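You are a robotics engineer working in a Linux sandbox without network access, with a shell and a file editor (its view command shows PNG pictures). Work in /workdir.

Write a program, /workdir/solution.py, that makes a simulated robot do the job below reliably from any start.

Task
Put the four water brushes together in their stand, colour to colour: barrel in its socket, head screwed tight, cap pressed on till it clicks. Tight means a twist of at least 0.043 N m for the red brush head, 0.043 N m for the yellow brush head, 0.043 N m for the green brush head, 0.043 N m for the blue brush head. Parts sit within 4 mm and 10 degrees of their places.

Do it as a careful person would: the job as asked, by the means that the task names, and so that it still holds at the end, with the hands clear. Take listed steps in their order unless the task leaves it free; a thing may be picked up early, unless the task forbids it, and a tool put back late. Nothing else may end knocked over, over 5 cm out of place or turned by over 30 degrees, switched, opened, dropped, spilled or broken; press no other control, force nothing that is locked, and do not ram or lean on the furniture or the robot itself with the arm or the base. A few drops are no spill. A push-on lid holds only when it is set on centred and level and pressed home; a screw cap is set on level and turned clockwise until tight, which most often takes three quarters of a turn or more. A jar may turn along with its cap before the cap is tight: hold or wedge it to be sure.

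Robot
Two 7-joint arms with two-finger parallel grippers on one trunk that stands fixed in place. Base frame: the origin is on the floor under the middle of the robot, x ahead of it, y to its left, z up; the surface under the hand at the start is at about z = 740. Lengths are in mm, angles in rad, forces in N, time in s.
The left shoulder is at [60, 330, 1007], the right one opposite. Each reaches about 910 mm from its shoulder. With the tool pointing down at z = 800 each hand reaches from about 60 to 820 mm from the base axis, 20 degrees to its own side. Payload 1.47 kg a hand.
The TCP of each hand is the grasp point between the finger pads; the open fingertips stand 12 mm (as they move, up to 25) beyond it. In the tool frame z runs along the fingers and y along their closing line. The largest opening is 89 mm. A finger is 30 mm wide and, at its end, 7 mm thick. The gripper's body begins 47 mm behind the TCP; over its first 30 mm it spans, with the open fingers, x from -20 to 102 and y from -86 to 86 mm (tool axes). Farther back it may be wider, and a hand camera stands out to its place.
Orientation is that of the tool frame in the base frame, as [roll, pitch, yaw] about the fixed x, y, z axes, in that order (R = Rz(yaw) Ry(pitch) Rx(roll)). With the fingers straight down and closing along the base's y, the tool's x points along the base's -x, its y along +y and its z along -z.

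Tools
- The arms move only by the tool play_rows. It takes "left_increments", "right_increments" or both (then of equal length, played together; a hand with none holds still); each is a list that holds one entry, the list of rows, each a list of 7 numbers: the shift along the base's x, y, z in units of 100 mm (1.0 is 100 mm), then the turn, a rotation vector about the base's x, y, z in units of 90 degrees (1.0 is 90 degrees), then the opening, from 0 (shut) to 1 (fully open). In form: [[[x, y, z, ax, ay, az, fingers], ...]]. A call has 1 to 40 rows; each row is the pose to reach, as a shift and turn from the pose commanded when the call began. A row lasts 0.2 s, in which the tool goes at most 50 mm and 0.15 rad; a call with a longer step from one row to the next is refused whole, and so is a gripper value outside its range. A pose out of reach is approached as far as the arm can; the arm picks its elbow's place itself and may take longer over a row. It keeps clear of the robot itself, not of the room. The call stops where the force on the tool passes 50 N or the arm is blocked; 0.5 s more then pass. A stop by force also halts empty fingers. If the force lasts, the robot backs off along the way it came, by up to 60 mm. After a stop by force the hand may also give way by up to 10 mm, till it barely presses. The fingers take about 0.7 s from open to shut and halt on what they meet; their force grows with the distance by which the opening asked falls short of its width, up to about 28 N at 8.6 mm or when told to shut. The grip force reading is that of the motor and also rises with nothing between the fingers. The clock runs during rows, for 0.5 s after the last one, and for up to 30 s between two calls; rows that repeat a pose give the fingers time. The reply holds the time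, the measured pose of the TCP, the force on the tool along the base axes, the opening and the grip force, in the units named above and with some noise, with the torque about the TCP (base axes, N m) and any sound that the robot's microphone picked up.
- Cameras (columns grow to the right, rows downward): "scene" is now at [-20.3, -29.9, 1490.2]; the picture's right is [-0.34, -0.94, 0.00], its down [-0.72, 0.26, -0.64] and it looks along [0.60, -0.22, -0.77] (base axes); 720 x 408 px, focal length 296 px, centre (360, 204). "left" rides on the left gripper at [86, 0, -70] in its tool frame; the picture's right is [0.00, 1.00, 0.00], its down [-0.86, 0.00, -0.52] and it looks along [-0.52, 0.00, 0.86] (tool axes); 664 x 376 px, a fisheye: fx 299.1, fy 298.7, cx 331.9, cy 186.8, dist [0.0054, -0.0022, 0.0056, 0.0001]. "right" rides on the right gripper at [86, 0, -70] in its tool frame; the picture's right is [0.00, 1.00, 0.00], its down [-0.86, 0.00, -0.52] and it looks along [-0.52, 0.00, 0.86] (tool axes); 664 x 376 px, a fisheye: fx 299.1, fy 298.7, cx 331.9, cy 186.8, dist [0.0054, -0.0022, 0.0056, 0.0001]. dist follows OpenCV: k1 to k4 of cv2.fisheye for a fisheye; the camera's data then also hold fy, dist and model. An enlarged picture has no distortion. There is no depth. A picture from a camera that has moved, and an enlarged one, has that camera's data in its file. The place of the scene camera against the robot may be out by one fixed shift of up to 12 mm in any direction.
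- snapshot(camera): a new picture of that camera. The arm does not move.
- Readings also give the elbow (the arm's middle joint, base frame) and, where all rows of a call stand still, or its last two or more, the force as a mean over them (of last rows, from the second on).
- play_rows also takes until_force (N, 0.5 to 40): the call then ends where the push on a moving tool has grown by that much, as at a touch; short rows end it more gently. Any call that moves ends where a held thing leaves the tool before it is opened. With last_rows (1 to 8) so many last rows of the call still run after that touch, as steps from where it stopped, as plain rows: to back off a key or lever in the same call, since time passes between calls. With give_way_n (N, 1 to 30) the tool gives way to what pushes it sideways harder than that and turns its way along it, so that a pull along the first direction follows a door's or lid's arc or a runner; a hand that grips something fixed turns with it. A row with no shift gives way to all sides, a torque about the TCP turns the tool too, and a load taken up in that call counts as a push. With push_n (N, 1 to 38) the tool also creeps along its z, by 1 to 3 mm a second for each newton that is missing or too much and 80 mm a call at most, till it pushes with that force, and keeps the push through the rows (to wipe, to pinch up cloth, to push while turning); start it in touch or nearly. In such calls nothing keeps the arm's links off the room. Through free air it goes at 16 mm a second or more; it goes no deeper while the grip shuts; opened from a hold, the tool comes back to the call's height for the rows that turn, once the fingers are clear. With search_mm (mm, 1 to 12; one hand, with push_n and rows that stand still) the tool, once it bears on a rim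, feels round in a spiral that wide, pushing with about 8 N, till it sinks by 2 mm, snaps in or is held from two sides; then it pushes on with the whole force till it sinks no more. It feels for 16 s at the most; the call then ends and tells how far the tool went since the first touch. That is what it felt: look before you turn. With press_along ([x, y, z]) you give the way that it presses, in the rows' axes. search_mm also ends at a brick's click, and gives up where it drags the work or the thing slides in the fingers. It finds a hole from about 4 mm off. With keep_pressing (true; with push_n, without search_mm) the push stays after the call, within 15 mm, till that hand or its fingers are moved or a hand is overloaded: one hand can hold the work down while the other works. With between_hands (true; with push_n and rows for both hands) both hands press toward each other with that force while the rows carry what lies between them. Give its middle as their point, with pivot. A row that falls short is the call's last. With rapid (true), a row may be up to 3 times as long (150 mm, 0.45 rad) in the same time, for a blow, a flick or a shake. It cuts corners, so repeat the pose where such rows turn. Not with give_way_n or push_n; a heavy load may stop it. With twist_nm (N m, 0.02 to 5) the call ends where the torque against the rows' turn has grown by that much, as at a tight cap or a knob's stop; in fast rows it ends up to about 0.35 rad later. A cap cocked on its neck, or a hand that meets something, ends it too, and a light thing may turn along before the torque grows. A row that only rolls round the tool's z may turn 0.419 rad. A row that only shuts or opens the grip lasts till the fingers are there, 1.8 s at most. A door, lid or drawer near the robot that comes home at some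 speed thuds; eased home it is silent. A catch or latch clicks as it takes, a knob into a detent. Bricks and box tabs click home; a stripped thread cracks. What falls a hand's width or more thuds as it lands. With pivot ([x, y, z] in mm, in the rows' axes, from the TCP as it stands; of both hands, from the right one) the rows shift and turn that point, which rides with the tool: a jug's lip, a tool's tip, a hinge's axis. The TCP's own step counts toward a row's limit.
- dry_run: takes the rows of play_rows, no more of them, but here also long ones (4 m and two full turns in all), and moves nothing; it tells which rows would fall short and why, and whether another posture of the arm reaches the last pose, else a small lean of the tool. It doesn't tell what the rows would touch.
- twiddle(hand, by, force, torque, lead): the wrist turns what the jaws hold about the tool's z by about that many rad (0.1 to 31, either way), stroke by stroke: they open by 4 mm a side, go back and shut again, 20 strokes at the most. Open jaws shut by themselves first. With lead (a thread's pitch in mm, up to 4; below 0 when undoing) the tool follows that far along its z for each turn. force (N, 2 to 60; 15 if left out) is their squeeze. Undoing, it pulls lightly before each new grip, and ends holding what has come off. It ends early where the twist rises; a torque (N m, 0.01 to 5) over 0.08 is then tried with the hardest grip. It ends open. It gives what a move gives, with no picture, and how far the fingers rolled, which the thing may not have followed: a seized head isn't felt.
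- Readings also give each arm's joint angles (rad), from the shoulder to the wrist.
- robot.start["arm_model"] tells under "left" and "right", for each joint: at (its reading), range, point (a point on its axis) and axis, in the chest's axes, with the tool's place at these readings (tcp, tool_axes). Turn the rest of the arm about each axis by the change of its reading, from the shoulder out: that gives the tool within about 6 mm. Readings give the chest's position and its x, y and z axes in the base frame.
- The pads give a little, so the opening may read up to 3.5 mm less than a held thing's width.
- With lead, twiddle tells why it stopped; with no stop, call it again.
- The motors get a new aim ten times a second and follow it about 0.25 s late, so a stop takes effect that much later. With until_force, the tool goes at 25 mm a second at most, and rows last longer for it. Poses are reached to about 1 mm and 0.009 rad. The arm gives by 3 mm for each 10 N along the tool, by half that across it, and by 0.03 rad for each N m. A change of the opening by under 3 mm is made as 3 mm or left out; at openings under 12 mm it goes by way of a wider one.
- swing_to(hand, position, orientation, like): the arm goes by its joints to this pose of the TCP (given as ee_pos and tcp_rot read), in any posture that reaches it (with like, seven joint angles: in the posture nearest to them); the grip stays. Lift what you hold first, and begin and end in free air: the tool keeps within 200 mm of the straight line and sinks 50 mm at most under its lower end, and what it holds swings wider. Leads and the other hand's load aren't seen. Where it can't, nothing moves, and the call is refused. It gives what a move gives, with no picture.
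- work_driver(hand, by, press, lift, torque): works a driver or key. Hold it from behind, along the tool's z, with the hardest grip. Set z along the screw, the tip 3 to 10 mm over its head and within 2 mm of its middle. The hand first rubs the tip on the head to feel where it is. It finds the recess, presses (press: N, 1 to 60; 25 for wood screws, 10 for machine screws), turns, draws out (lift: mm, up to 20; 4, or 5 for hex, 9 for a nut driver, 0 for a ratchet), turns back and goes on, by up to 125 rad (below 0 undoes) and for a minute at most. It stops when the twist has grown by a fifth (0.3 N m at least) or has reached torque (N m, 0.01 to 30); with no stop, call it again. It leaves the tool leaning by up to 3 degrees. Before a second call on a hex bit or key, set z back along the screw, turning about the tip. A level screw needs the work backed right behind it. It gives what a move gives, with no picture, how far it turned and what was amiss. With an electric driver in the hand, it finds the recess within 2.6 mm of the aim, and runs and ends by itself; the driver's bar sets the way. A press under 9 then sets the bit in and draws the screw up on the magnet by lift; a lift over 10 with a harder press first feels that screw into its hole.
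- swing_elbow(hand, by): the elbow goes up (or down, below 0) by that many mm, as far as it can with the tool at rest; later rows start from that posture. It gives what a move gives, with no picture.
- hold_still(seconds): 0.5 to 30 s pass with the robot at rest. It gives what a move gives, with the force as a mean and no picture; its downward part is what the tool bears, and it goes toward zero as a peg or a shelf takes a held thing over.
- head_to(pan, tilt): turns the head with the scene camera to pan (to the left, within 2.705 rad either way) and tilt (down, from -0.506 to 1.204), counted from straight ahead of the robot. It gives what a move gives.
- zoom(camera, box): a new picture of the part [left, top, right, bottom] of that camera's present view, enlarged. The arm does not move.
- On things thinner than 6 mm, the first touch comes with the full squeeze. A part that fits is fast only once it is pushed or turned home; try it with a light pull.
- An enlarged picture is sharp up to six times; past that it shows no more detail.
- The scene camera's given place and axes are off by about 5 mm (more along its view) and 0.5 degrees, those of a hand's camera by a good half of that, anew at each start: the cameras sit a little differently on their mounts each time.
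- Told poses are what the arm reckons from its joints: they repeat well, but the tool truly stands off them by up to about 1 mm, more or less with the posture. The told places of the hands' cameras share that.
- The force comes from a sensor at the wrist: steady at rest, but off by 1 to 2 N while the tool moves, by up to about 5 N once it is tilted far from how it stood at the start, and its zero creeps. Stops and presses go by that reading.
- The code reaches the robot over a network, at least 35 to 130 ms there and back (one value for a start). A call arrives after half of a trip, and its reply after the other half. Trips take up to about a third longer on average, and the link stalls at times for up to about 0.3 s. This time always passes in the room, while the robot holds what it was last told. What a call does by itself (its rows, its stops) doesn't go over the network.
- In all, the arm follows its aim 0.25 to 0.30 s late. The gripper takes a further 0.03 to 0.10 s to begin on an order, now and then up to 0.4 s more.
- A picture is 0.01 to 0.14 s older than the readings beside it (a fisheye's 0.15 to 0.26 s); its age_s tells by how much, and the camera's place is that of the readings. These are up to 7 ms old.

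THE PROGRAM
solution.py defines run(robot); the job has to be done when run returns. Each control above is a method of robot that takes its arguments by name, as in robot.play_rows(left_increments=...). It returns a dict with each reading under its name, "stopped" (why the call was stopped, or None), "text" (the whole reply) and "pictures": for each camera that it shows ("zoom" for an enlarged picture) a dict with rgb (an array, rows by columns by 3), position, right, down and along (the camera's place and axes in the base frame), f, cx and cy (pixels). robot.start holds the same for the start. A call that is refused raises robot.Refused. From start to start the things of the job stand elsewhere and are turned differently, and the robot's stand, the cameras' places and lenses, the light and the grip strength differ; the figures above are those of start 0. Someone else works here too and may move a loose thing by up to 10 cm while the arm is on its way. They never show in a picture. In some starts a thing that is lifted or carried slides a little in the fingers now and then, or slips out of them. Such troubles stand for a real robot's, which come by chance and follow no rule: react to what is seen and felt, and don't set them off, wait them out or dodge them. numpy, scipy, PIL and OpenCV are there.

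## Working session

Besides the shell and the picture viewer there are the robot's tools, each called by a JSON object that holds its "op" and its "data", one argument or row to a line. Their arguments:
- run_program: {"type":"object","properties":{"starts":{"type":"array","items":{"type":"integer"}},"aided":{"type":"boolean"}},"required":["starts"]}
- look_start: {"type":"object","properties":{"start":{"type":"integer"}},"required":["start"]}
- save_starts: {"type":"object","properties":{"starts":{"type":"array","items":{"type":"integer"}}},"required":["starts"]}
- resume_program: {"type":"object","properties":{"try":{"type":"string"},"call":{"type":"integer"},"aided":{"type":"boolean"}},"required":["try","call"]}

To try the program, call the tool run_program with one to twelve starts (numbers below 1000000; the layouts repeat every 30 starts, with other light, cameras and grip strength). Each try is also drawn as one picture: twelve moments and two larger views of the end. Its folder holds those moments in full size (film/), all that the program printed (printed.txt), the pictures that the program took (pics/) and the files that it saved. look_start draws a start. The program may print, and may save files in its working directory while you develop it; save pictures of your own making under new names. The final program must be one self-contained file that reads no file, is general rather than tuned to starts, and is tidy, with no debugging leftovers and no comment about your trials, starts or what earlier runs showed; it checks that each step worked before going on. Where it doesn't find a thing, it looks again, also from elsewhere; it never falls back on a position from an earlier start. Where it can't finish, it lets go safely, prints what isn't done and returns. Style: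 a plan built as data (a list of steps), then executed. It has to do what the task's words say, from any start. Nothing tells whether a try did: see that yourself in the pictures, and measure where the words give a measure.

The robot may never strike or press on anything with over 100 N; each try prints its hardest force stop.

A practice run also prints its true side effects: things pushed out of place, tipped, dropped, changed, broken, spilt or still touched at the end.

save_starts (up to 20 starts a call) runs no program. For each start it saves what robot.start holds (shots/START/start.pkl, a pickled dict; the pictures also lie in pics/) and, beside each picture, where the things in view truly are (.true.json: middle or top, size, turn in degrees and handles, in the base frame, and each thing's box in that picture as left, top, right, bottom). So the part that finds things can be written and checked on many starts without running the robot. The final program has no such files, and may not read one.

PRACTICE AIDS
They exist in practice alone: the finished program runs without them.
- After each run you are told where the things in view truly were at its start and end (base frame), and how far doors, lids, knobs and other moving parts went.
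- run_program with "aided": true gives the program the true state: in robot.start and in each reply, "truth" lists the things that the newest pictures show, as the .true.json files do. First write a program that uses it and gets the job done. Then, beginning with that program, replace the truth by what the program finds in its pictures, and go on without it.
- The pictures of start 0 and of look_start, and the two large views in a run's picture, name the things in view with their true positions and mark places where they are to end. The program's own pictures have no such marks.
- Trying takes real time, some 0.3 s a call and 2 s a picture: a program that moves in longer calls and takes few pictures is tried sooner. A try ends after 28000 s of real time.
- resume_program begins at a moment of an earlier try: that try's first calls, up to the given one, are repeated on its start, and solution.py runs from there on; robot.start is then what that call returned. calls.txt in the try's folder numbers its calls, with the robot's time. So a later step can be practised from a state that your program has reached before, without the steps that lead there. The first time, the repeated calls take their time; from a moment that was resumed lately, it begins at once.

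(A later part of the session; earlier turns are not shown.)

```bash
cd /workdir && cat src/*.py > solution.py && md5sum solution.py final_v1.py && wc -l src/*.py && cat src/e_arm.py
```

```text
1ef57015628a2fc4694694e3a1f39498  solution.py
1ef57015628a2fc4694694e3a1f39498  final_v1.py
  281 src/a_math.py
  103 src/b_view.py
  158 src/c_fit.py
  309 src/d_bench.py
  262 src/e_arm.py
  257 src/f_plan.py
  438 src/g_job.py
 1808 total


# -------------------------------------------------------------------- motion

# Bounds on the TCP's x, y, z and on the elbow's x while an arm travels.  A load goes low and well inside the table's
# edge if it can, so that it stays on the table should it slip.
EMPTY_RANGE = (60, -900, 0, -120), (1000, 600, 1400, 500)
LOADED_RANGE = (230, -900, 0, -120), (1000, 350, 1100, 500)
CAREFUL_RANGE = (420, -900, 0, -120), (1000, 250, 970, 500)


class Arm:
    """One arm with its gripper and camera; its moves are checked against the bench."""

    def __init__(self, robot, side, bench, gains):
        self.robot, self.side, self.bench, self.gains = robot, side, bench, gains
        self.other = None
        self.load = self.source = None  # the part held, and the pose that it was taken from
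        self.grip = self.first_grip = None  # its pose in the tool frame as last measured, and as it was taken
        self.offset, self.calibrated = np.zeros(3), False  # how far the camera sits from its told place
        self.clicks = 0
        self.random = np.random.default_rng(0)
        self.read(robot.start)
        self.aim, self.opening = self.tool, self.width

    def read(self, reply):
        def reading(name):
            return np.array(reply[f"{self.side}_{name}"])
        self.q = reading("joint angles") * SIGNS[self.side]
        self.tool = pose(reading("ee_pos"), Rotation.from_euler("xyz", reading("tcp_rot")).as_matrix())
        self.width = min(float(reading("gripper_width")), FULL_OPENING)

    def call(self, control, **arguments):
        reply = getattr(self.robot, control)(**arguments)
        self.read(reply)
        self.clicks += "snap" in (reply.get("heard") or "")
        if self.load and (self.width < 7 or "left the tool" in (reply["stopped"] or "")):
            part, self.load, self.aim = self.load, None, self.tool
            raise Trouble(f"the {part} slipped out of the fingers")
        return reply

    # The camera

    def view(self, picture, past_hand):
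        face, tip = self.width / 2, fingertip(self.width)
        screens = [block(self.tool, [0, side * (face + out), tip - back], half, 1.2) for side in (1, -1)
                   for out, back, half in ((5, 20, [15.5, 4.5, 20]), (26, 57, [18, 28, 25]))]
        screens += self.load.blocks(self.tool @ self.grip) if self.load and past_hand else []
        return View(picture, self.gains, self.offset, screens)

    def snapshot(self):
        return self.view(self.robot.snapshot(camera=self.side)["pictures"][self.side], True)

    def zoom(self, point, size, past_hand=True):
        """An enlarged picture that is `size` across at a point."""
        lens, camera = self.robot.start["pictures"][self.side], self.tool @ CAMERA
        local = (point - camera[:3, 3]) @ camera[:3, :3]
        middle = np.array([lens["cx"], lens["cy"]]) + lens["f"] * angle_between(local, UP) * unit(local[:2])
        half = np.clip(lens["f"] * size / 2 / norm(local), 40, 186)
        middle = np.clip(middle, half, np.array(lens["rgb"].shape[1::-1]) - half)
        box = [int(edge) for edge in (*(middle - half), *(middle + half))]
        return self.view(self.robot.zoom(camera=self.side, box=box)["pictures"]["zoom"], past_hand)

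    def look(self, poses, point, size):
        """Enlarged pictures of a point from each of some tool poses."""
        views = []
        for target in poses:
            self.move(target)
            views.append(self.zoom(point, size))
        return views

    def calibrate(self):
        """Learn the camera's true place from how it sees the open fingers."""
        if self.calibrated or self.width < 80:
            return
        view = self.zoom(apply(self.tool, 5 * UP), 135)
        view.screens = []
        found = fit(finger_pieces(self.width), self.tool, [view], (4, 4, 4, 0.002, 0.002, 0.002), doubt=0.01)
        if found.agreement > 0.3:
            self.offset = self.offset + (self.tool[:3, 3] - found.pose[:3, 3]) @ view.axes
            self.calibrated = found.agreement > 0.45

    # What is in the way

    def balls(self):
        hand = hand_balls(self.width)
        return np.concatenate([hand, self.load.balls(self.grip)]) if self.load else hand

    def obstacles(self):
        return self.bench.blocks() + self.other.as_blocks(self.other.q)

    def as_blocks(self, q):
        middles, radii = arm_balls(self.side, q[None], np.array([(0, 0, -10, 65), (0, 0, -85, 125)]))
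        return [Block(pose(middle), np.zeros(3), radius + 15) for middle, radius in zip(middles[0], radii)]

    def strain(self, q, blocks):
        """A cost for each posture: it rises near obstacles and joint limits, and is inf at them."""
        cost = np.full(len(q), np.inf)
        able = np.flatnonzero(joint_room(q) > 0.16)
        if len(able):
            room = clearance(*arm_balls(self.side, q[able]), blocks).min(1)
            tight = np.maximum(0, 0.55 - joint_room(q[able]))
            bent_back = ramp(q[able, 5], 0.4, 0)
            cost[able] = np.where(room > 0, np.maximum(0, 1 - room / 30) ** 2 * 4 + tight ** 2 * 20 + bent_back, np.inf)
        return cost

    def reach(self, poses, blocks, q=None):
        """Postures for the first pose from which the tool can go straight through the others, and their costs."""
        first = q = postures(self.side, poses[0]) if q is None else q
        cost = self.strain(q, blocks)
        for target in poses[1:]:
            able = np.isfinite(cost)
            if not able.any():
                break
            first, before = first[able], q[able]
            q = follow(self.side, before, target)
            cost = np.maximum(cost[able], self.strain(q, blocks)) + np.nan_to_num(norm(q - before)) ** 2 / 2
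        able = np.isfinite(cost)
        return first[able], cost[able]

    def route(self, goal, blocks, bounds, tries):
        """Postures joined by free joint lines from here to the goal, grown as two random trees; or None."""
        balls, ends = self.balls(), np.array([self.q, goal])

        def room(q):
            return clearance(*arm_balls(self.side, q, balls), blocks)

        def whereabouts(q):
            """The TCP's place and the elbow's x."""
            _, origins, tool = links(self.side, q)
            return np.column_stack([tool[:, :3, 3], origins[1][:, 0]])

        low = np.minimum(bounds[0], whereabouts(ends).min(0) - 15)
        high = np.maximum(bounds[1], whereabouts(ends).max(0) + 20)
        least = np.minimum(room(ends).min(0) - 2, 14)

        def free(start, end):
            line = joint_line(start, end)
            places = whereabouts(line)
            return (np.all((low < places) & (places < high))
                    and np.all(room(line[::6]) > least) and np.all(room(line) > least))

        if free(self.q, goal):
            return [goal]
        trees = [[self.q]], [[goal]]
        for attempt in range(tries):
            wish = self.q + (goal - self.q) * self.random.uniform(-0.1, 1.1)
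            wish += self.random.normal(0, 0.25 + attempt / tries, 7)
            grown, facing = trees[attempt % 2], trees[1 - attempt % 2]
            branch = min(grown, key=lambda path: norm((path[-1] - wish) * LEVERS))
            wish = branch[-1] + (wish - branch[-1]) * min(1, 0.8 / norm(wish - branch[-1]))
            if joint_room(wish) < 0.16 or not free(branch[-1], wish):
                continue
            grown.append(branch + [wish])
            for partner in sorted(facing, key=lambda path: norm((path[-1] - wish) * LEVERS))[:2]:
                if free(wish, partner[-1]):
                    path = (grown[-1] + partner[::-1])[::-1 if attempt % 2 else 1]
                    short, at = [], 0
                    while at < len(path) - 1:
                        at = next(i for i in range(len(path) - 1, at, -1) if i == at + 1 or free(path[at], path[i]))
                        short.append(path[at])
                    return short
        return None

    # Moves

    def swing(self, goal):
        """Go along the joint line to a posture, in pieces that the robot takes as they are; tells if it got there."""
        longest = np.inf
        for _ in range(40):
            line = joint_line(self.q, goal)
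            tcp = tool_pose(self.side, line)[:, :3, 3]
            end = min(len(line) - 1, longest)
            while end > 1 and (np.abs(line[end] - self.q).max() > 1.9
                               or norm(tcp[:end + 1] - np.linspace(tcp[0], tcp[end], end + 1)).max() > 130
                               or tcp[:end + 1, 2].min() < min(tcp[0, 2], tcp[end, 2]) - 30):
                end = max(1, int(end * 0.7))
            target = tool_pose(self.side, line[end])
            try:
                reply = self.call("swing_to", hand=self.side, position=target[:3, 3].tolist(),
                                  orientation=roll_pitch_yaw(target), like=(line[end] * SIGNS[self.side]).tolist())
            except self.robot.Refused:
                longest = end // 2
                if longest < 3:
                    return False
                continue
            self.aim = self.tool if reply["stopped"] else target
            if reply["stopped"]:
                raise Trouble(f"the {self.side} arm was stopped on its way")
            if np.abs(self.q - line[end]).max() > 0.5:
                return False
            if end == len(line) - 1:
                return True
        return False

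    def travel(self, goals, costs=0.0):
        """Go to one of several postures, preferring near and easy ones."""
        blocks = self.obstacles()
        choice = []
        for q in goals[np.argsort(costs + norm((goals - self.q) * LEVERS) / 700)]:
            if len(choice) < 6 and all(norm(q - taken) > 0.45 for taken in choice):
                choice.append(q)
        efforts = [(EMPTY_RANGE, 0, 2), (EMPTY_RANGE, 80, 6), (EMPTY_RANGE, 500, 6)]
        if self.load:
            efforts = [(CAREFUL_RANGE, 0, 2), (CAREFUL_RANGE, 150, 4), (LOADED_RANGE, 80, 6), (LOADED_RANGE, 500, 6)]
        for bounds, tries, count in efforts:
            for goal in choice[:count]:
                path = self.route(goal, blocks, bounds, tries)
                if path and all(self.swing(q) for q in path):
                    return
        raise Trouble(f"no free way for the {self.side} arm")

    def glide(self, target, step=20.0, rest=1, **options):
        """Move the tool in a straight line; returns the robot's reply."""
        shift, spin = target[:3, 3] - self.aim[:3, 3], turn_between(self.aim, target)
        count = int(np.clip(np.ceil(max(norm(shift) / step, norm(spin) / 0.12)), 1, 40 - rest))
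        rows = [[*map(float, np.r_[shift / 100, spin / (np.pi / 2)] * min(1, row / count)),
                 float(min(1, self.opening / FULL_OPENING))] for row in range(1, count + rest + 1)]
        reply = self.call("play_rows", **{f"{self.side}_increments": [rows]}, **options)
        if "out of reach" in reply["text"]:
            target = self.tool
        elif reply["stopped"]:
            share = np.clip((self.tool - self.aim)[:3, 3] @ shift / (shift @ shift + 1e-6), 0, 1)
            target = pose(self.aim[:3, 3] + shift * share, turn(spin * share) @ self.aim[:3, :3])
        self.aim = target
        return reply

    def move(self, target, within=2.5, point=(0, 0, 0)):
        """Glide through free air, and take out what the readings show to be left over at a point of the tool."""
        for _ in range(3):
            stopped = self.glide(target)["stopped"]
            error = apply(target, point) - apply(self.tool, point)
            if stopped or norm(error) < within:
                break
            self.aim = shifted(target, -error)
        else:
            self.aim = target
        if stopped or norm(error) > 5:
            raise Trouble(f"the {self.side} hand did not get where it was sent")

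    def feel_to(self, target, force=4.0, step=4.0):
        """Move gently and stop at a touch; tells whether the way was free."""
        return not self.glide(target, step, until_force=force)["stopped"]

    def approach(self, poses):
        """Get to the first pose, in a posture from which the tool can glide on through the others."""
        blocks = self.obstacles()
        near = norm(poses[0][:3, 3] - self.tool[:3, 3]) < 160 and norm(turn_between(self.tool, poses[0])) < 0.8
        goals, costs = self.reach(poses, blocks)
        if (near and room_along([self.tool, poses[0]], self.balls(), blocks) > 5
                and np.any(self.reach([self.tool, *poses], blocks, self.q[None])[1] < costs.min(initial=9) + 1.5)):
            self.move(poses[0])
        else:
            self.travel(goals, costs)

    def set_opening(self, opening):
        self.opening = opening
        self.glide(self.aim, rest=2)

    def park(self):
        if norm(self.tool[:3, 3] - tool_pose(self.side, REST)[:3, 3]) > 30:
            self.travel(np.array([[*REST[:6], roll] for roll in (-1.5, 0, 1.5)]))
```

```bash
cd /workdir && cat src/f_plan.py
```

```text
# ------------------------------------------------------------------ planning

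Hold = namedtuple("Hold", "cost risk way tool grip across margin")  # holds with like tool axes have the same `way`
Pick = namedtuple("Pick", "cost arm hold looks above for_mounting")
Mounting = namedtuple("Mounting", "cost angle entry looks above tool away back side")
PAD_CORNER = 3.4  # radius
MARGINS = {4.5: 0, 2: 1.5, 0.7: 4}  # room on each side of a part in the open fingers, and its cost


def opening_for(hold):
    return hold.across + 3 + 2 * hold.margin


def pad_hold(width, lean, along, depth):
    """The tool's pose in a part's frame with a corner of the pads just past its axis; the stretch that they cover."""
    sine, cosine, past = np.sin(np.radians(lean)), np.cos(np.radians(lean)), depth - PAD_CORNER
    axes = frame(Y * cosine - UP * sine, -Y * sine - UP * cosine)
    tool = pose(along * UP + past * Y - axes @ [PAD_CORNER - 15, 0, fingertip(width) - PAD_CORNER], axes)
    low = along - min((PAD_CORNER + past * cosine) / (sine + 1e-6), PAD_CORNER + (30 - 2 * PAD_CORNER) * cosine)
    return tool, low, along + (PAD_CORNER + past * sine) / cosine


def side_holds(part, place, for_mounting):
    """Ways to take a part by its sides.  Those for mounting leave its base free and in the camera's view."""
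    round_part = part.kind != "barrel"
    rolls = range(-180, 180, 30) if abs(place[2, 2]) > 0.8 else [0, 14, -14] if round_part else [0]
    if for_mounting:
        ends, skews, leans, alongs, depths = [np.eye(4)], [0], part.leans, part.handle, (6, 4.5)
    else:
        ends, leans, depths = [np.eye(4), pose(UP * part.length, about(1, np.pi))], (25, 0, 45), (6, 4.5, 3)
        skews = [0, 25, -25, 45, -45] if round_part else [0, 12, -12]
        alongs = part.length * np.array([0.6, 0.8, 0.35, 1.0, 0.15]) + 2
    for (i, lean), (j, along), depth in itertools.product(enumerate(leans), enumerate(alongs), depths):
        hold, *stretch = pad_hold(part.width, lean, along, depth)
        low, high = np.clip(stretch, 2, part.length - 2)
        if high - low < 6:
            continue
        for (k, end), roll, skew in itertools.product(enumerate(ends), rolls, skews):
            slant, middle = np.radians(skew), UP * (low + high) / 2
            tool = spun(place, np.radians(roll)) @ end @ pose(middle, about(1, slant)) @ pose(-middle) @ hold
            across = part.width / np.cos(slant) + 26 * abs(np.tan(slant))
            cost, way = 0.3 * (i + j + k) + 4 * abs(tool[2, 1]), (lean, k, roll, skew, j * for_mounting)
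            for margin, risk in MARGINS.items():
                risk += 0.3 * (6 - depth) ** 2 + abs(skew) / 9
                yield Hold(cost + risk, risk, way, tool, inv(end @ hold), across, margin)


def end_holds(part, place):
    """Ways to take a short part end to end, for when something stands along its side."""
    across = part.length + part.width / 2
    for lean, skew, along, depth in itertools.product((25, 45, 12), (90, -90), (1, -1.5, 4), (6, 4.5)):
        hold = pose(UP * part.length / 2, about(1, np.radians(skew))) @ pad_hold(part.length, lean, along, depth)[0]
        tool = place @ hold
        cost = 2.5 + 0.4 * (6 - depth) + 0.2 * abs(along - 1) + 4 * abs(tool[2, 1])
        for margin, risk in MARGINS.items():
            yield Hold(cost + risk, risk, (lean, skew), tool, inv(hold), across, margin)


def holds(part, place, for_mounting):
    found = list(side_holds(part, lying(place), for_mounting))
    if part.kind == "cap" and not for_mounting:
        found += end_holds(part, lying(place))
    return [hold for hold in found if hold.tool[2, 2] < -0.4]


def aimed(tool, point):
    """The tool pitched about its TCP so that the camera looks at a point."""
    for _ in range(3):
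        way = apply(inv(tool), point) - CAMERA[:3, 3]
        tool = tool @ pose(axes=about(1, np.arctan2(way[0], way[2]) - np.arctan2(*CAMERA[[0, 2], 2])))
    return tool


class Planner:
    """Chooses arms, holds and approaches that fit the bench."""

    def __init__(self, bench, arms):
        self.bench, self.arms = bench, arms
        self.random = np.random.default_rng(1)
        self.whim = 0.0  # spread of the chance costs that make a later attempt differ from a failed one

    def reach_cost(self, arm, poses, blocks):
        return arm.reach(poses, blocks + arm.other.as_blocks(REST))[1].min(initial=np.inf)

    def pick(self, part, for_mounting, place=None, extra=(), earlier=None):
        """The best way to take a part, or None; rather one like the `earlier` choice."""
        place = part.pose if place is None else place
        around = [*self.bench.blocks(part), *extra]
        middle = apply(place, UP * part.length / 2)
        near = [one for one in around if distance(middle, [one], 260) < 260]

        def prior(hold):
            turning = 3 * norm(turn_between(earlier.hold.tool, hold.tool)) if earlier else 0
            return hold._replace(cost=hold.cost + turning + self.whim * self.random.random())

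        best, tried = None, set()
        for hold in sorted(map(prior, holds(part, place, for_mounting)), key=lambda hold: hold.cost):
            if len(tried) > 40 or best and best.cost < hold.cost + 0.1 * len(tried):
                break
            if hold.way in tried or not self.hand_fits(hold, near + part.blocks(place), near):
                continue
            tried.add(hold.way)
            above = shifted(hold.tool, 70 * UP)
            views = list(self.looks(hold, middle, part.height, above, near + part.blocks(place)))
            for arm, (cost, looks) in itertools.product(self.arms, views):
                cost += hold.cost + self.reach_cost(arm, [*looks, above, hold.tool], around)
                cost += 2 * bool(earlier and earlier.arm is not arm)
                if for_mounting and cost < (best.cost if best else np.inf):
                    mounting = self.mounting(arm, part, hold.grip, enough=0.5)
                    cost += mounting.cost if mounting else np.inf
                if cost < (best.cost if best else np.inf):
                    best = Pick(cost, arm, hold, looks, above, for_mounting)
        return best

    @staticmethod
    def hand_fits(hold, with_part, without_part):
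        """Whether the open hand can come down to a hold and shut there, also if things are a little off."""
        hand = hand_balls(opening_for(hold))
        if room_along([hold.tool], hand, with_part) < 0.2:
            return False
        ring = [shifted(hold.tool, hold.margin * heading(angle)) for angle in np.arange(6) * np.pi / 3]
        shut = hand_balls(hold.across)
        return (room_along([*ring, hold.tool, shifted(hold.tool, 70 * UP)], hand, with_part) > 0.2
                and room_along([hold.tool], shut, without_part) > 0.2)

    @staticmethod
    def looks(hold, middle, size, above, blocks):
        """Pairs of poses from which to see a part, with their costs: best with the hand turned as it is to take it."""
        lean, hand = np.arctan2(hold.tool[2, 0], -hold.tool[2, 2]), hand_balls(opening_for(hold))
        for pitch in (0, 0.25 - lean) if lean > 0.35 else (0,):
            over = pose(middle, hold.tool[:3, :3] @ about(1, pitch))
            slant = np.clip(lean + pitch, 0.25, 0.6 - size / 400)  # any more, and the fingers hide its near end
            for away, sides in itertools.product((200, 255), ((40, -40), (70, 5), (-70, -5))):
                eye = away * np.array([np.sin(slant), 0, -np.cos(slant)])
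                pair = [over @ pose(eye + side * Y - CAMERA[:3, 3]) for side in sides]
                if room_along(pair, hand, blocks) > 10 and room_along([pair[1], above], hand, blocks) > 1:
                    yield abs(pitch), pair
                    break

    def way_to_seat(self, part, grip, angle, spare):
        """The poses that bring a held part onto its seat, turned by an angle; None if the hand has no room to spare."""
        bench, under = self.bench, self.bench.under(part)
        seat, blocks = spun(bench.seat(part), angle), bench.blocks(part)
        back, side, mouth = -seat[:3, 1], seat[:3, 0], apply(seat, UP * (part.mouth - part.seat))
        tool = shifted(seat, UP * (part.rest - part.seat)) @ inv(grip)
        above, away = shifted(tool, UP * (part.mouth - part.rest + 8)), shifted(tool, 38 * back + 8 * UP)
        sighting = shifted(above, 30 * back + 4 * UP if under else 60 * back + 35 * UP)
        looks = [shifted(sighting, 26 * side), shifted(sighting, -26 * side)]
        entry = aimed(shifted(above, 60 * back + 85 * UP), mouth - 25 * UP * bool(under))
        shut, opened = hand_balls(part.width), hand_balls(part.width + 9)
        if (room_along([above, tool], shut, blocks) < spare - 2
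                or room_along([tool, away, entry], opened, blocks) < spare - 2
                or room_along([entry, *looks, above], np.concatenate([shut, part.balls(grip)]), blocks) < spare):
            return None
        cost = max(0, 1 - room_along([entry, *looks, above, tool], opened[opened[:, 3] > 10], blocks) / 20) * 3
        if under:
            mate = mouth + np.array([across * side - down * UP for across in (-12, 0, 12) for down in (5, 20, 40)])
            screens = bench.part_blocks(*bench.brush(part))
            cost += 4 * sum(hidden(mate, (view @ CAMERA)[:3, 3], screens).mean() for view in (*looks, above))
        return Mounting(cost, angle, entry, looks, above, tool, away, back, side)

    def mounting(self, arm, part, grip, enough=0.0):
        """The best way for an arm to bring a held part onto its seat, or None."""
        seat, blocks = self.bench.seat(part), self.bench.blocks(part)
        angles = np.radians(np.arange(0, 360, 15 if self.bench.under(part) else 180))
        outward, best = unit(seat[:3, 3] - SHOULDER[arm.side]), None
        for angle in sorted(angles, key=lambda angle: -spun(seat, angle)[:3, 1] @ outward):
            way = self.way_to_seat(part, grip, angle, 2.5)
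            if way:
                cost = way.cost + self.whim * self.random.random()
                cost += self.reach_cost(arm, [way.entry, *way.looks, way.above, way.tool, way.away], blocks)
                if cost < (best.cost if best else np.inf):
                    best = way._replace(cost=cost)
            if best and best.cost <= enough:
                break
        return best

    def resting_places(self, arm, part):
        """Poses on bare table at which the arm can lay its load down, near ones first, with their costs."""
        bench, hand = self.bench, hand_balls(arm.width + 12)
        blocks = bench.blocks(part)
        spots = bench.bare[distance(bench.bare + 8 * UP, [one for one in blocks if one is not bench.table], 99) > 55]
        costs = norm(spots - [430, -60, TABLE]) + self.random.uniform(0, 100 * self.whim + 1e-3, len(spots))
        costs += 4 * (130 - distance(spots, bench.stand_blocks(), 130)) + 2 * np.maximum(0, 420 - spots[:, 0])
        while np.any(np.isfinite(costs)):
            spot, options = spots[np.argmin(costs)], []
            costs[norm(spots - spot) < 70] = np.inf
            for angle in np.radians(np.arange(0, 360, 45)):
                place = lying(pose(spot + UP * part.width / 2, frame(heading(angle), UP))) @ pose(-UP * part.length / 2)
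                place = bench.settled(part, place)
                path = [shifted(place @ inv(arm.first_grip), UP * height) for height in (80, 3)]
                if room_along(path, hand, blocks) > 0:
                    options.append((self.reach_cost(arm, path, blocks), place))
            options.sort(key=lambda option: option[0] + option[1][0, 2])  # best with its top toward the robot
            yield from (option for option in options[:2] if option[0] < 4)

    def resting_place(self, arm, part):
        """A place to lay the load down, if possible one from which it is easy to mount; at worst where it came from."""
        options = []
        for cost, place in itertools.islice(self.resting_places(arm, part), 8):
            pick = self.pick(part, True, place)
            options.append((cost + (pick.cost if pick else 20), place))
            if min(cost for cost, _ in options) < 2 + len(options) / 2:
                break
        return min(options, key=lambda option: option[0], default=(0, arm.source))[1]

    def easiest(self, options, opening, without):
        """Of some paths of the tool with their costs, the one that an arm does best, and that arm; or None."""
        blocks, hand = self.bench.blocks(*without), hand_balls(opening)
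        choice = [(cost + self.reach_cost(arm, path, blocks) + (norm((arm.tool - path[0])[:2, 3]) > 200)
                   + 0.2 * norm(turn_between(arm.tool, path[0])) + self.whim * self.random.random(), arm, path)
                  for cost, path in options if room_along(path, hand, blocks) > 1 for arm in self.arms]
        cost, arm, path = min(choice, key=lambda option: option[0], default=(np.inf, None, None))
        return (arm, path) if np.isfinite(cost) else None

    def nudge(self, part, berth):
        """An arm and its poses to roll a part away from what it lies against, under the shut fingertips; or None.

        Tall things count as nearer by `berth`, since the hand needs room beside them.
        """
        if part.kind == "barrel":  # too flat to roll
            return None
        middle, balls = part.middle(), part.balls(part.pose)
        beside = [one for one in self.bench.blocks(part) if summit(one) > middle[2] - 3]
        grown = [one._replace(radius=one.radius + berth * (summit(one) > TABLE + 200)) for one in beside]

        def room(shift, blocks=grown):
            return clearance(balls[:, :3] + shift, balls[:, 3], blocks).min()

        rise = apply(part.pose, part.pieces[0].corners)[:, 2].max() - middle[2] + fingertip(0)
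        lengthwise, options = np.arctan2(part.pose[1, 2], part.pose[0, 2]), []
        for angle in np.radians(np.arange(0, 360, 45)):
            way = heading(lengthwise + angle)
            gain = min(room(10 * way), room(20 * way)) - room(0)
            if room(0) > 14 or gain < 4 or room(20 * way, beside) < min(room(0, beside), 0):
                continue
            for ahead, facing, lean in itertools.product((0, 4, 8), (1, -1), (0, 0.25, 0.45, 0.6)):
                tilt = turn(np.cross(UP, way) * lean)
                low = pose(middle + tilt @ (rise * UP + ahead * way), tilt @ frame(-UP, facing * way))
                end = shifted(low, (26 - 2 * ahead) * unit(way + tilt @ way))
                cost = abs(np.cos(angle)) - gain / 3 + ahead / 5 + 3 * lean
                options.append((cost, [shifted(low, 90 * UP), low, end]))
        return self.easiest(options, 0, [part])

    def overhead(self, point, opening, rolls, without):
        """An arm and its poses, high and low, to work straight down on a point and roll there; or None.

        The first of the rolls is the best.
        """
        options = []
        for (rank, roll), angle in itertools.product(enumerate(rolls), np.radians(np.arange(0, 360, 20))):
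            low = pose(point, frame(-UP, heading(angle)))
            rolled = [spun(low, share * roll) for share in ((0.25, 0.5, 0.75, 1) if roll else ())]
            options.append((4 * rank, [pose([*point[:2], TABLE + 235], low[:3, :3]), low, *rolled]))
        return self.easiest(options, opening, without)
```

```bash
cd /workdir && cat dev/debug.py
```

```text
# ---- development aids
import pickle, time, traceback
np.set_printoptions(precision=1, suppress=True, linewidth=200)
_run = run
ROOM = []; SWINGS = []; CHECKS = []; PICK = None
def D(*a): open('debug.txt', 'a').write(' '.join(f'{x:.2f}' if isinstance(x, float) else str(x) for x in a) + '\n')
class Spy:
    def __init__(s, robot): s.r = robot; s.Refused = robot.Refused; s.start = robot.start; s.n = 0; s.truth = {}; s.t = 0; s.pics = 0
    def __getattr__(s, n):
        def f(**k):
            s.n += 1
            try: r = getattr(s.r, n)(**k)
            except s.Refused as e:
                s.n -= 1; D('   REFUSED', n, str(e)[:150])
                if n == 'swing_to': SWINGS.append((k['hand'], 0, [a.q for a in JOB.arms], np.array(k['like']) * SIGNS[k['hand']], None, any(a.load for a in JOB.arms)))
                raise
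            if n == 'swing_to': SWINGS.append((k['hand'], 1, [a.q for a in JOB.arms], np.array(k['like']) * SIGNS[k['hand']], np.array(r[k['hand'] + '_joint angles']) * SIGNS[k['hand']], any(a.load for a in JOB.arms)))
            if 'JOB' in globals() and n not in ('zoom', 'snapshot'):
                for l in r['text'].split('\n'):
                    if 'leant' in l or 'lean' in l or 'struck' in l or 'bump' in l: D('!! LEAN #%d' % s.n, n, l)
                for a in JOB.arms:
                    q = np.array(r[a.side + '_joint angles']) * SIGNS[a.side]
                    if norm(q - a.q) < 0.01: continue
                    rm = lambda q: float(clearance(*arm_balls(a.side, np.atleast_2d(q)), a.obstacles()).min())
                    like = np.array(k['like']) * SIGNS[a.side] if n == 'swing_to' else q
                    ROOM.append((s.n, n, a.side, a.q, like, q, rm(a.q), rm(like), rm(q), rm(joint_line(a.q, q)), JOB.bench.wall, r['stopped']))
                    if ROOM[-1][9] < 3 or np.abs(q - like).max() > 0.25: D('   ROOM #%d' % s.n, n, a.side, *ROOM[-1][6:10], 'dev', np.round(q - like, 2).tolist())
            s.t = r.get('time', s.t); s.pics += n in ('zoom', 'snapshot')
            for t in r.get('truth', []): s.truth[t['name']] = t
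            if (r.get('stopped') and 'force on the tool changed' not in r['stopped']) or r.get('heard') or 'out of reach' in r.get('text', ''):
                D('   #%d' % s.n, n, str(r.get('stopped'))[:60], r.get('heard', ''), 'OUT OF REACH' * ('out of reach' in r['text']))
            if 'search_mm' in k: D('   search:', [l for l in r['text'].split('\n') if not l.startswith(('left', 'right', 'chest', 'head', 'time'))])
            return r
        return f
def err(part, M):
    t = SPY.truth.get(f'{part.colour} brush {part.kind}')
    return '' if t is None else f"err {apply(M, UP * part.height / 2) - t['centre']} tilt {np.degrees(np.arccos(M[2, 2])):.0f}/{t['tilt']}"
_fit = fit; LAST = []; NFIT = [0]
def fit(*a, **k):
    f = _fit(*a, **k); NFIT[0] += 1; LAST.append((f, a)); del LAST[:-40]; return f
def picture(tag, f, pieces, views):
    ims = []
    for v in views:
        im = np.ascontiguousarray(v.rgb[..., ::-1]).copy()
        for p in [p for p in pieces if p.look]:
            for x, y in v.pixels(outline(apply(f, p.corners), v.eye, 70)[0]): cv2.circle(im, (int(x * 4), int(y * 4)), 5, (0, 255, 255), -1, cv2.LINE_AA, 2)
        ims.append(cv2.resize(im, (int(im.shape[1] * 400 / im.shape[0]), 400), interpolation=cv2.INTER_AREA))
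    cv2.imwrite(f'd{SPY.n:04d}_{tag}.jpg', np.hstack(ims))
def wrap(cls, name, before=None, after=None):
    raw = cls.__dict__[name]; static = isinstance(raw, staticmethod); f = raw.__func__ if static else raw
    def g(*a, **k):
        b = a if static else a[1:]
        memo = before(*b, **k) if before else None
        r = None
        try:
            r = f(*a, **k); return r
        finally:
            if after: after(memo, r, *b, **k)
    setattr(cls, name, staticmethod(g) if static else g)
def a_stand(m, r, views, *x):
    f, a = LAST[-1]; t = SPY.truth.get('brush stand')
    D('  stand ag', float(f.agreement), 'seen', float(f.seen), 'moved', (f.pose - a[1])[:3, 3], 'err', t and f.pose[:2, 3] - t['centre'][:2])
    if f.agreement < 0.6: picture('stand', f.pose, a[0], views)
def keep(tag, part, a):
    CHECKS.append(dict(tag=tag, n=SPY.n, part=(part.colour, part.kind), args=[[tuple(p) for p in a[0]], a[1], [dict(v.__dict__, rgb=cv2.imencode('.jpg', v.rgb, [1, 97])[1], screens=[tuple(b) for b in v.screens]) for v in a[2]], a[3], a[4], [tuple(b) for b in a[5]] if len(a) > 5 else []], truth=SPY.truth.get(f'{part.colour} brush {part.kind}')))
def a_mounted(m, r, part, views, *x, **k):
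    keep('mounted', part, LAST[-1][1])
    f, a = next((x for x in LAST[::-1] if x[0].pose is part.pose), LAST[-1]); D('  mounted', part, 'ag', float(f.agreement), 'seen', float(f.seen), 'moved', (f.pose - a[1])[:3, 3], 'z', float(f.pose[2, 3]), err(part, f.pose), 'RETRY' * (NFIT[0] - m > 1))
    picture('mounted', f.pose, a[0], views)
def a_loose(m, r, part, views):
    f = _fit(part.pieces, part.pose, views, (.01,) * 6, 1, JOB.bench.screens(part))
    g = _fit(part.pieces, part.reversed(part.pose), views, (6, 6, 6, 0.3, 0.3, 0.01), 5.0, JOB.bench.screens(part), 0.3)
    D('  loose', part, 'ag', float(f.agreement), 'rev', float(g.agreement), 'white', *(float(part.whiteness(x.pose, views, JOB.bench.screens(part))) for x in (f, g)), 'moved', part.middle() - m, err(part, part.pose)); picture('loose', part.pose, part.pieces, views)
def a_grip(m, r, arm, view):
    keep('grip', arm.load, LAST[-1][1])
    f, a = LAST[-1]; M = arm.tool @ arm.grip; d = inv(a[1]) @ M
    D('  grip ag', float(f.agreement), 'base moved', d[:3, 3], 'turn', np.degrees(turn_between(np.eye(4), d)), err(arm.load, M)); picture('grip', M, a[0], a[2])
def a_pick(m, p, part, *x):
    D('  pick', part, p and f'{p.arm.side} {p.hold.way} m{p.hold.margin} cost {p.cost:.1f} {"M" * p.for_mounting}', 'cpu', time.process_time() - m)
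    global PICK; PICK = p
    if not p or p.cost > 4: dump_bench(f'b{SPY.n:04d}')
def plain(x):
    if isinstance(x, Block): return ('B', *x)
    if isinstance(x, list): return [plain(i) for i in x]
    return x
def dump_bench(name):
    b = JOB.bench
    pickle.dump(({k: plain(v) for k, v in b.__dict__.items() if k != 'parts'}, {k: (p.pose, p.mounted) for k, p in b.parts.items()}, SPY.truth), open(name + '.pkl', 'wb'))
def a_take(m, r, part, *x, **k):
    if PICK: D('  took', bool(r), 'w', PICK.arm.width, 'F', PICK.arm.force, 'off', (PICK.arm.tool - PICK.hold.tool)[:3, 3] - 70 * UP * bool(r))
wrap(Job, 'take', None, a_take); wrap(Job, 'lay_aside', None, lambda m, r, p: D('  ASIDE for', p, r))
wrap(Job, 'nudge', lambda p: p.middle(), lambda m, r, p: D('  NUDGE', p, r, p.middle() - m, '#%d' % SPY.n, err(p, p.pose)))
wrap(Job, 'check_stand', None, a_stand); wrap(Job, 'check_mounted', lambda *a, **k: NFIT[0], a_mounted); wrap(Job, 'check_loose', lambda p, v: p.middle(), a_loose)
wrap(Job, 'check_grip', None, a_grip); wrap(Job, 'choose_pick', lambda *a: time.process_time(), a_pick)
wrap(Job, 'insert', None, lambda m, r, arm, part, way: D('  insert', arm.side, 'angle %.0f' % np.degrees(way.angle), 'cost', float(way.cost), 'back/side/up', np.array([way.back, way.side, UP]) @ (arm.tool[:3, 3] - way.tool[:3, 3]), 'F', arm.force, 'w', arm.width))
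wrap(Job, 'lay_down', lambda arm: D('  lay down', arm.load, '#%d' % SPY.n))
wrap(Job, 'survey', lambda: D(' survey #%d' % SPY.n), lambda m, r: D('  missing', [str(p) for p in JOB.bench.parts.values() if p.pose is None], [(a.offset, bool(a.calibrated)) for a in JOB.arms]))
wrap(Job, 'attempt', lambda step: (not step.part or (reached(step.needs) and not reached(step.gives))) and D(step.name, '#%d' % SPY.n, 't', float(SPY.t)))
_read = Arm.read
def read(arm, reply): _read(arm, reply); arm.force = np.array(reply[arm.side + '_contact_force'])
Arm.read = read
_call = Arm.call; TW = [0, 0]
def call(arm, control, **k):
    r = _call(arm, control, **k)
    if control == 'twiddle':
        TW[0] += r['fingers rolled']; TW[1] = max(TW[1], norm(arm.force))
        if r['stopped']: D('  twiddled', arm.side, float(TW[0]), 'maxF', float(TW[1]), 'z', arm.tool[2, 3], 'room', float(joint_room(arm.q))); TW[:] = 0, 0
    return r
Arm.call = call
_feel = Arm.feel_to
def feel(arm, target, force=4.0, step=4.0):
    r = _feel(arm, target, force, step)
    if step < 1 or force == 2: D('   feel', 'free' if r else 'stop', arm.tool[:3, 3], arm.force)
    return r
Arm.feel_to = feel
_init = Job.__init__
def init(self, robot):
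    global JOB; JOB = self; _init(self, robot)
Job.__init__ = init
_print = print
def print(*a):
    import sys
    D('!!', *a, '#%d' % SPY.n); _print(*a)
    if sys.exc_info()[0] not in (None, Trouble): D('!! CRASH', traceback.format_exc())
def run(robot):
    global SPY; SPY = Spy(robot); t0 = time.time()
    try: _run(SPY); pickle.dump(ROOM, open('room.pkl', 'wb'))
    except Exception: D(traceback.format_exc()); raise
    finally: pickle.dump((SWINGS, CHECKS), open('data.pkl', 'wb')); D('end calls', SPY.n, 'pics', SPY.pics, 'wall', time.time() - t0, 'cpu', time.process_time())
```

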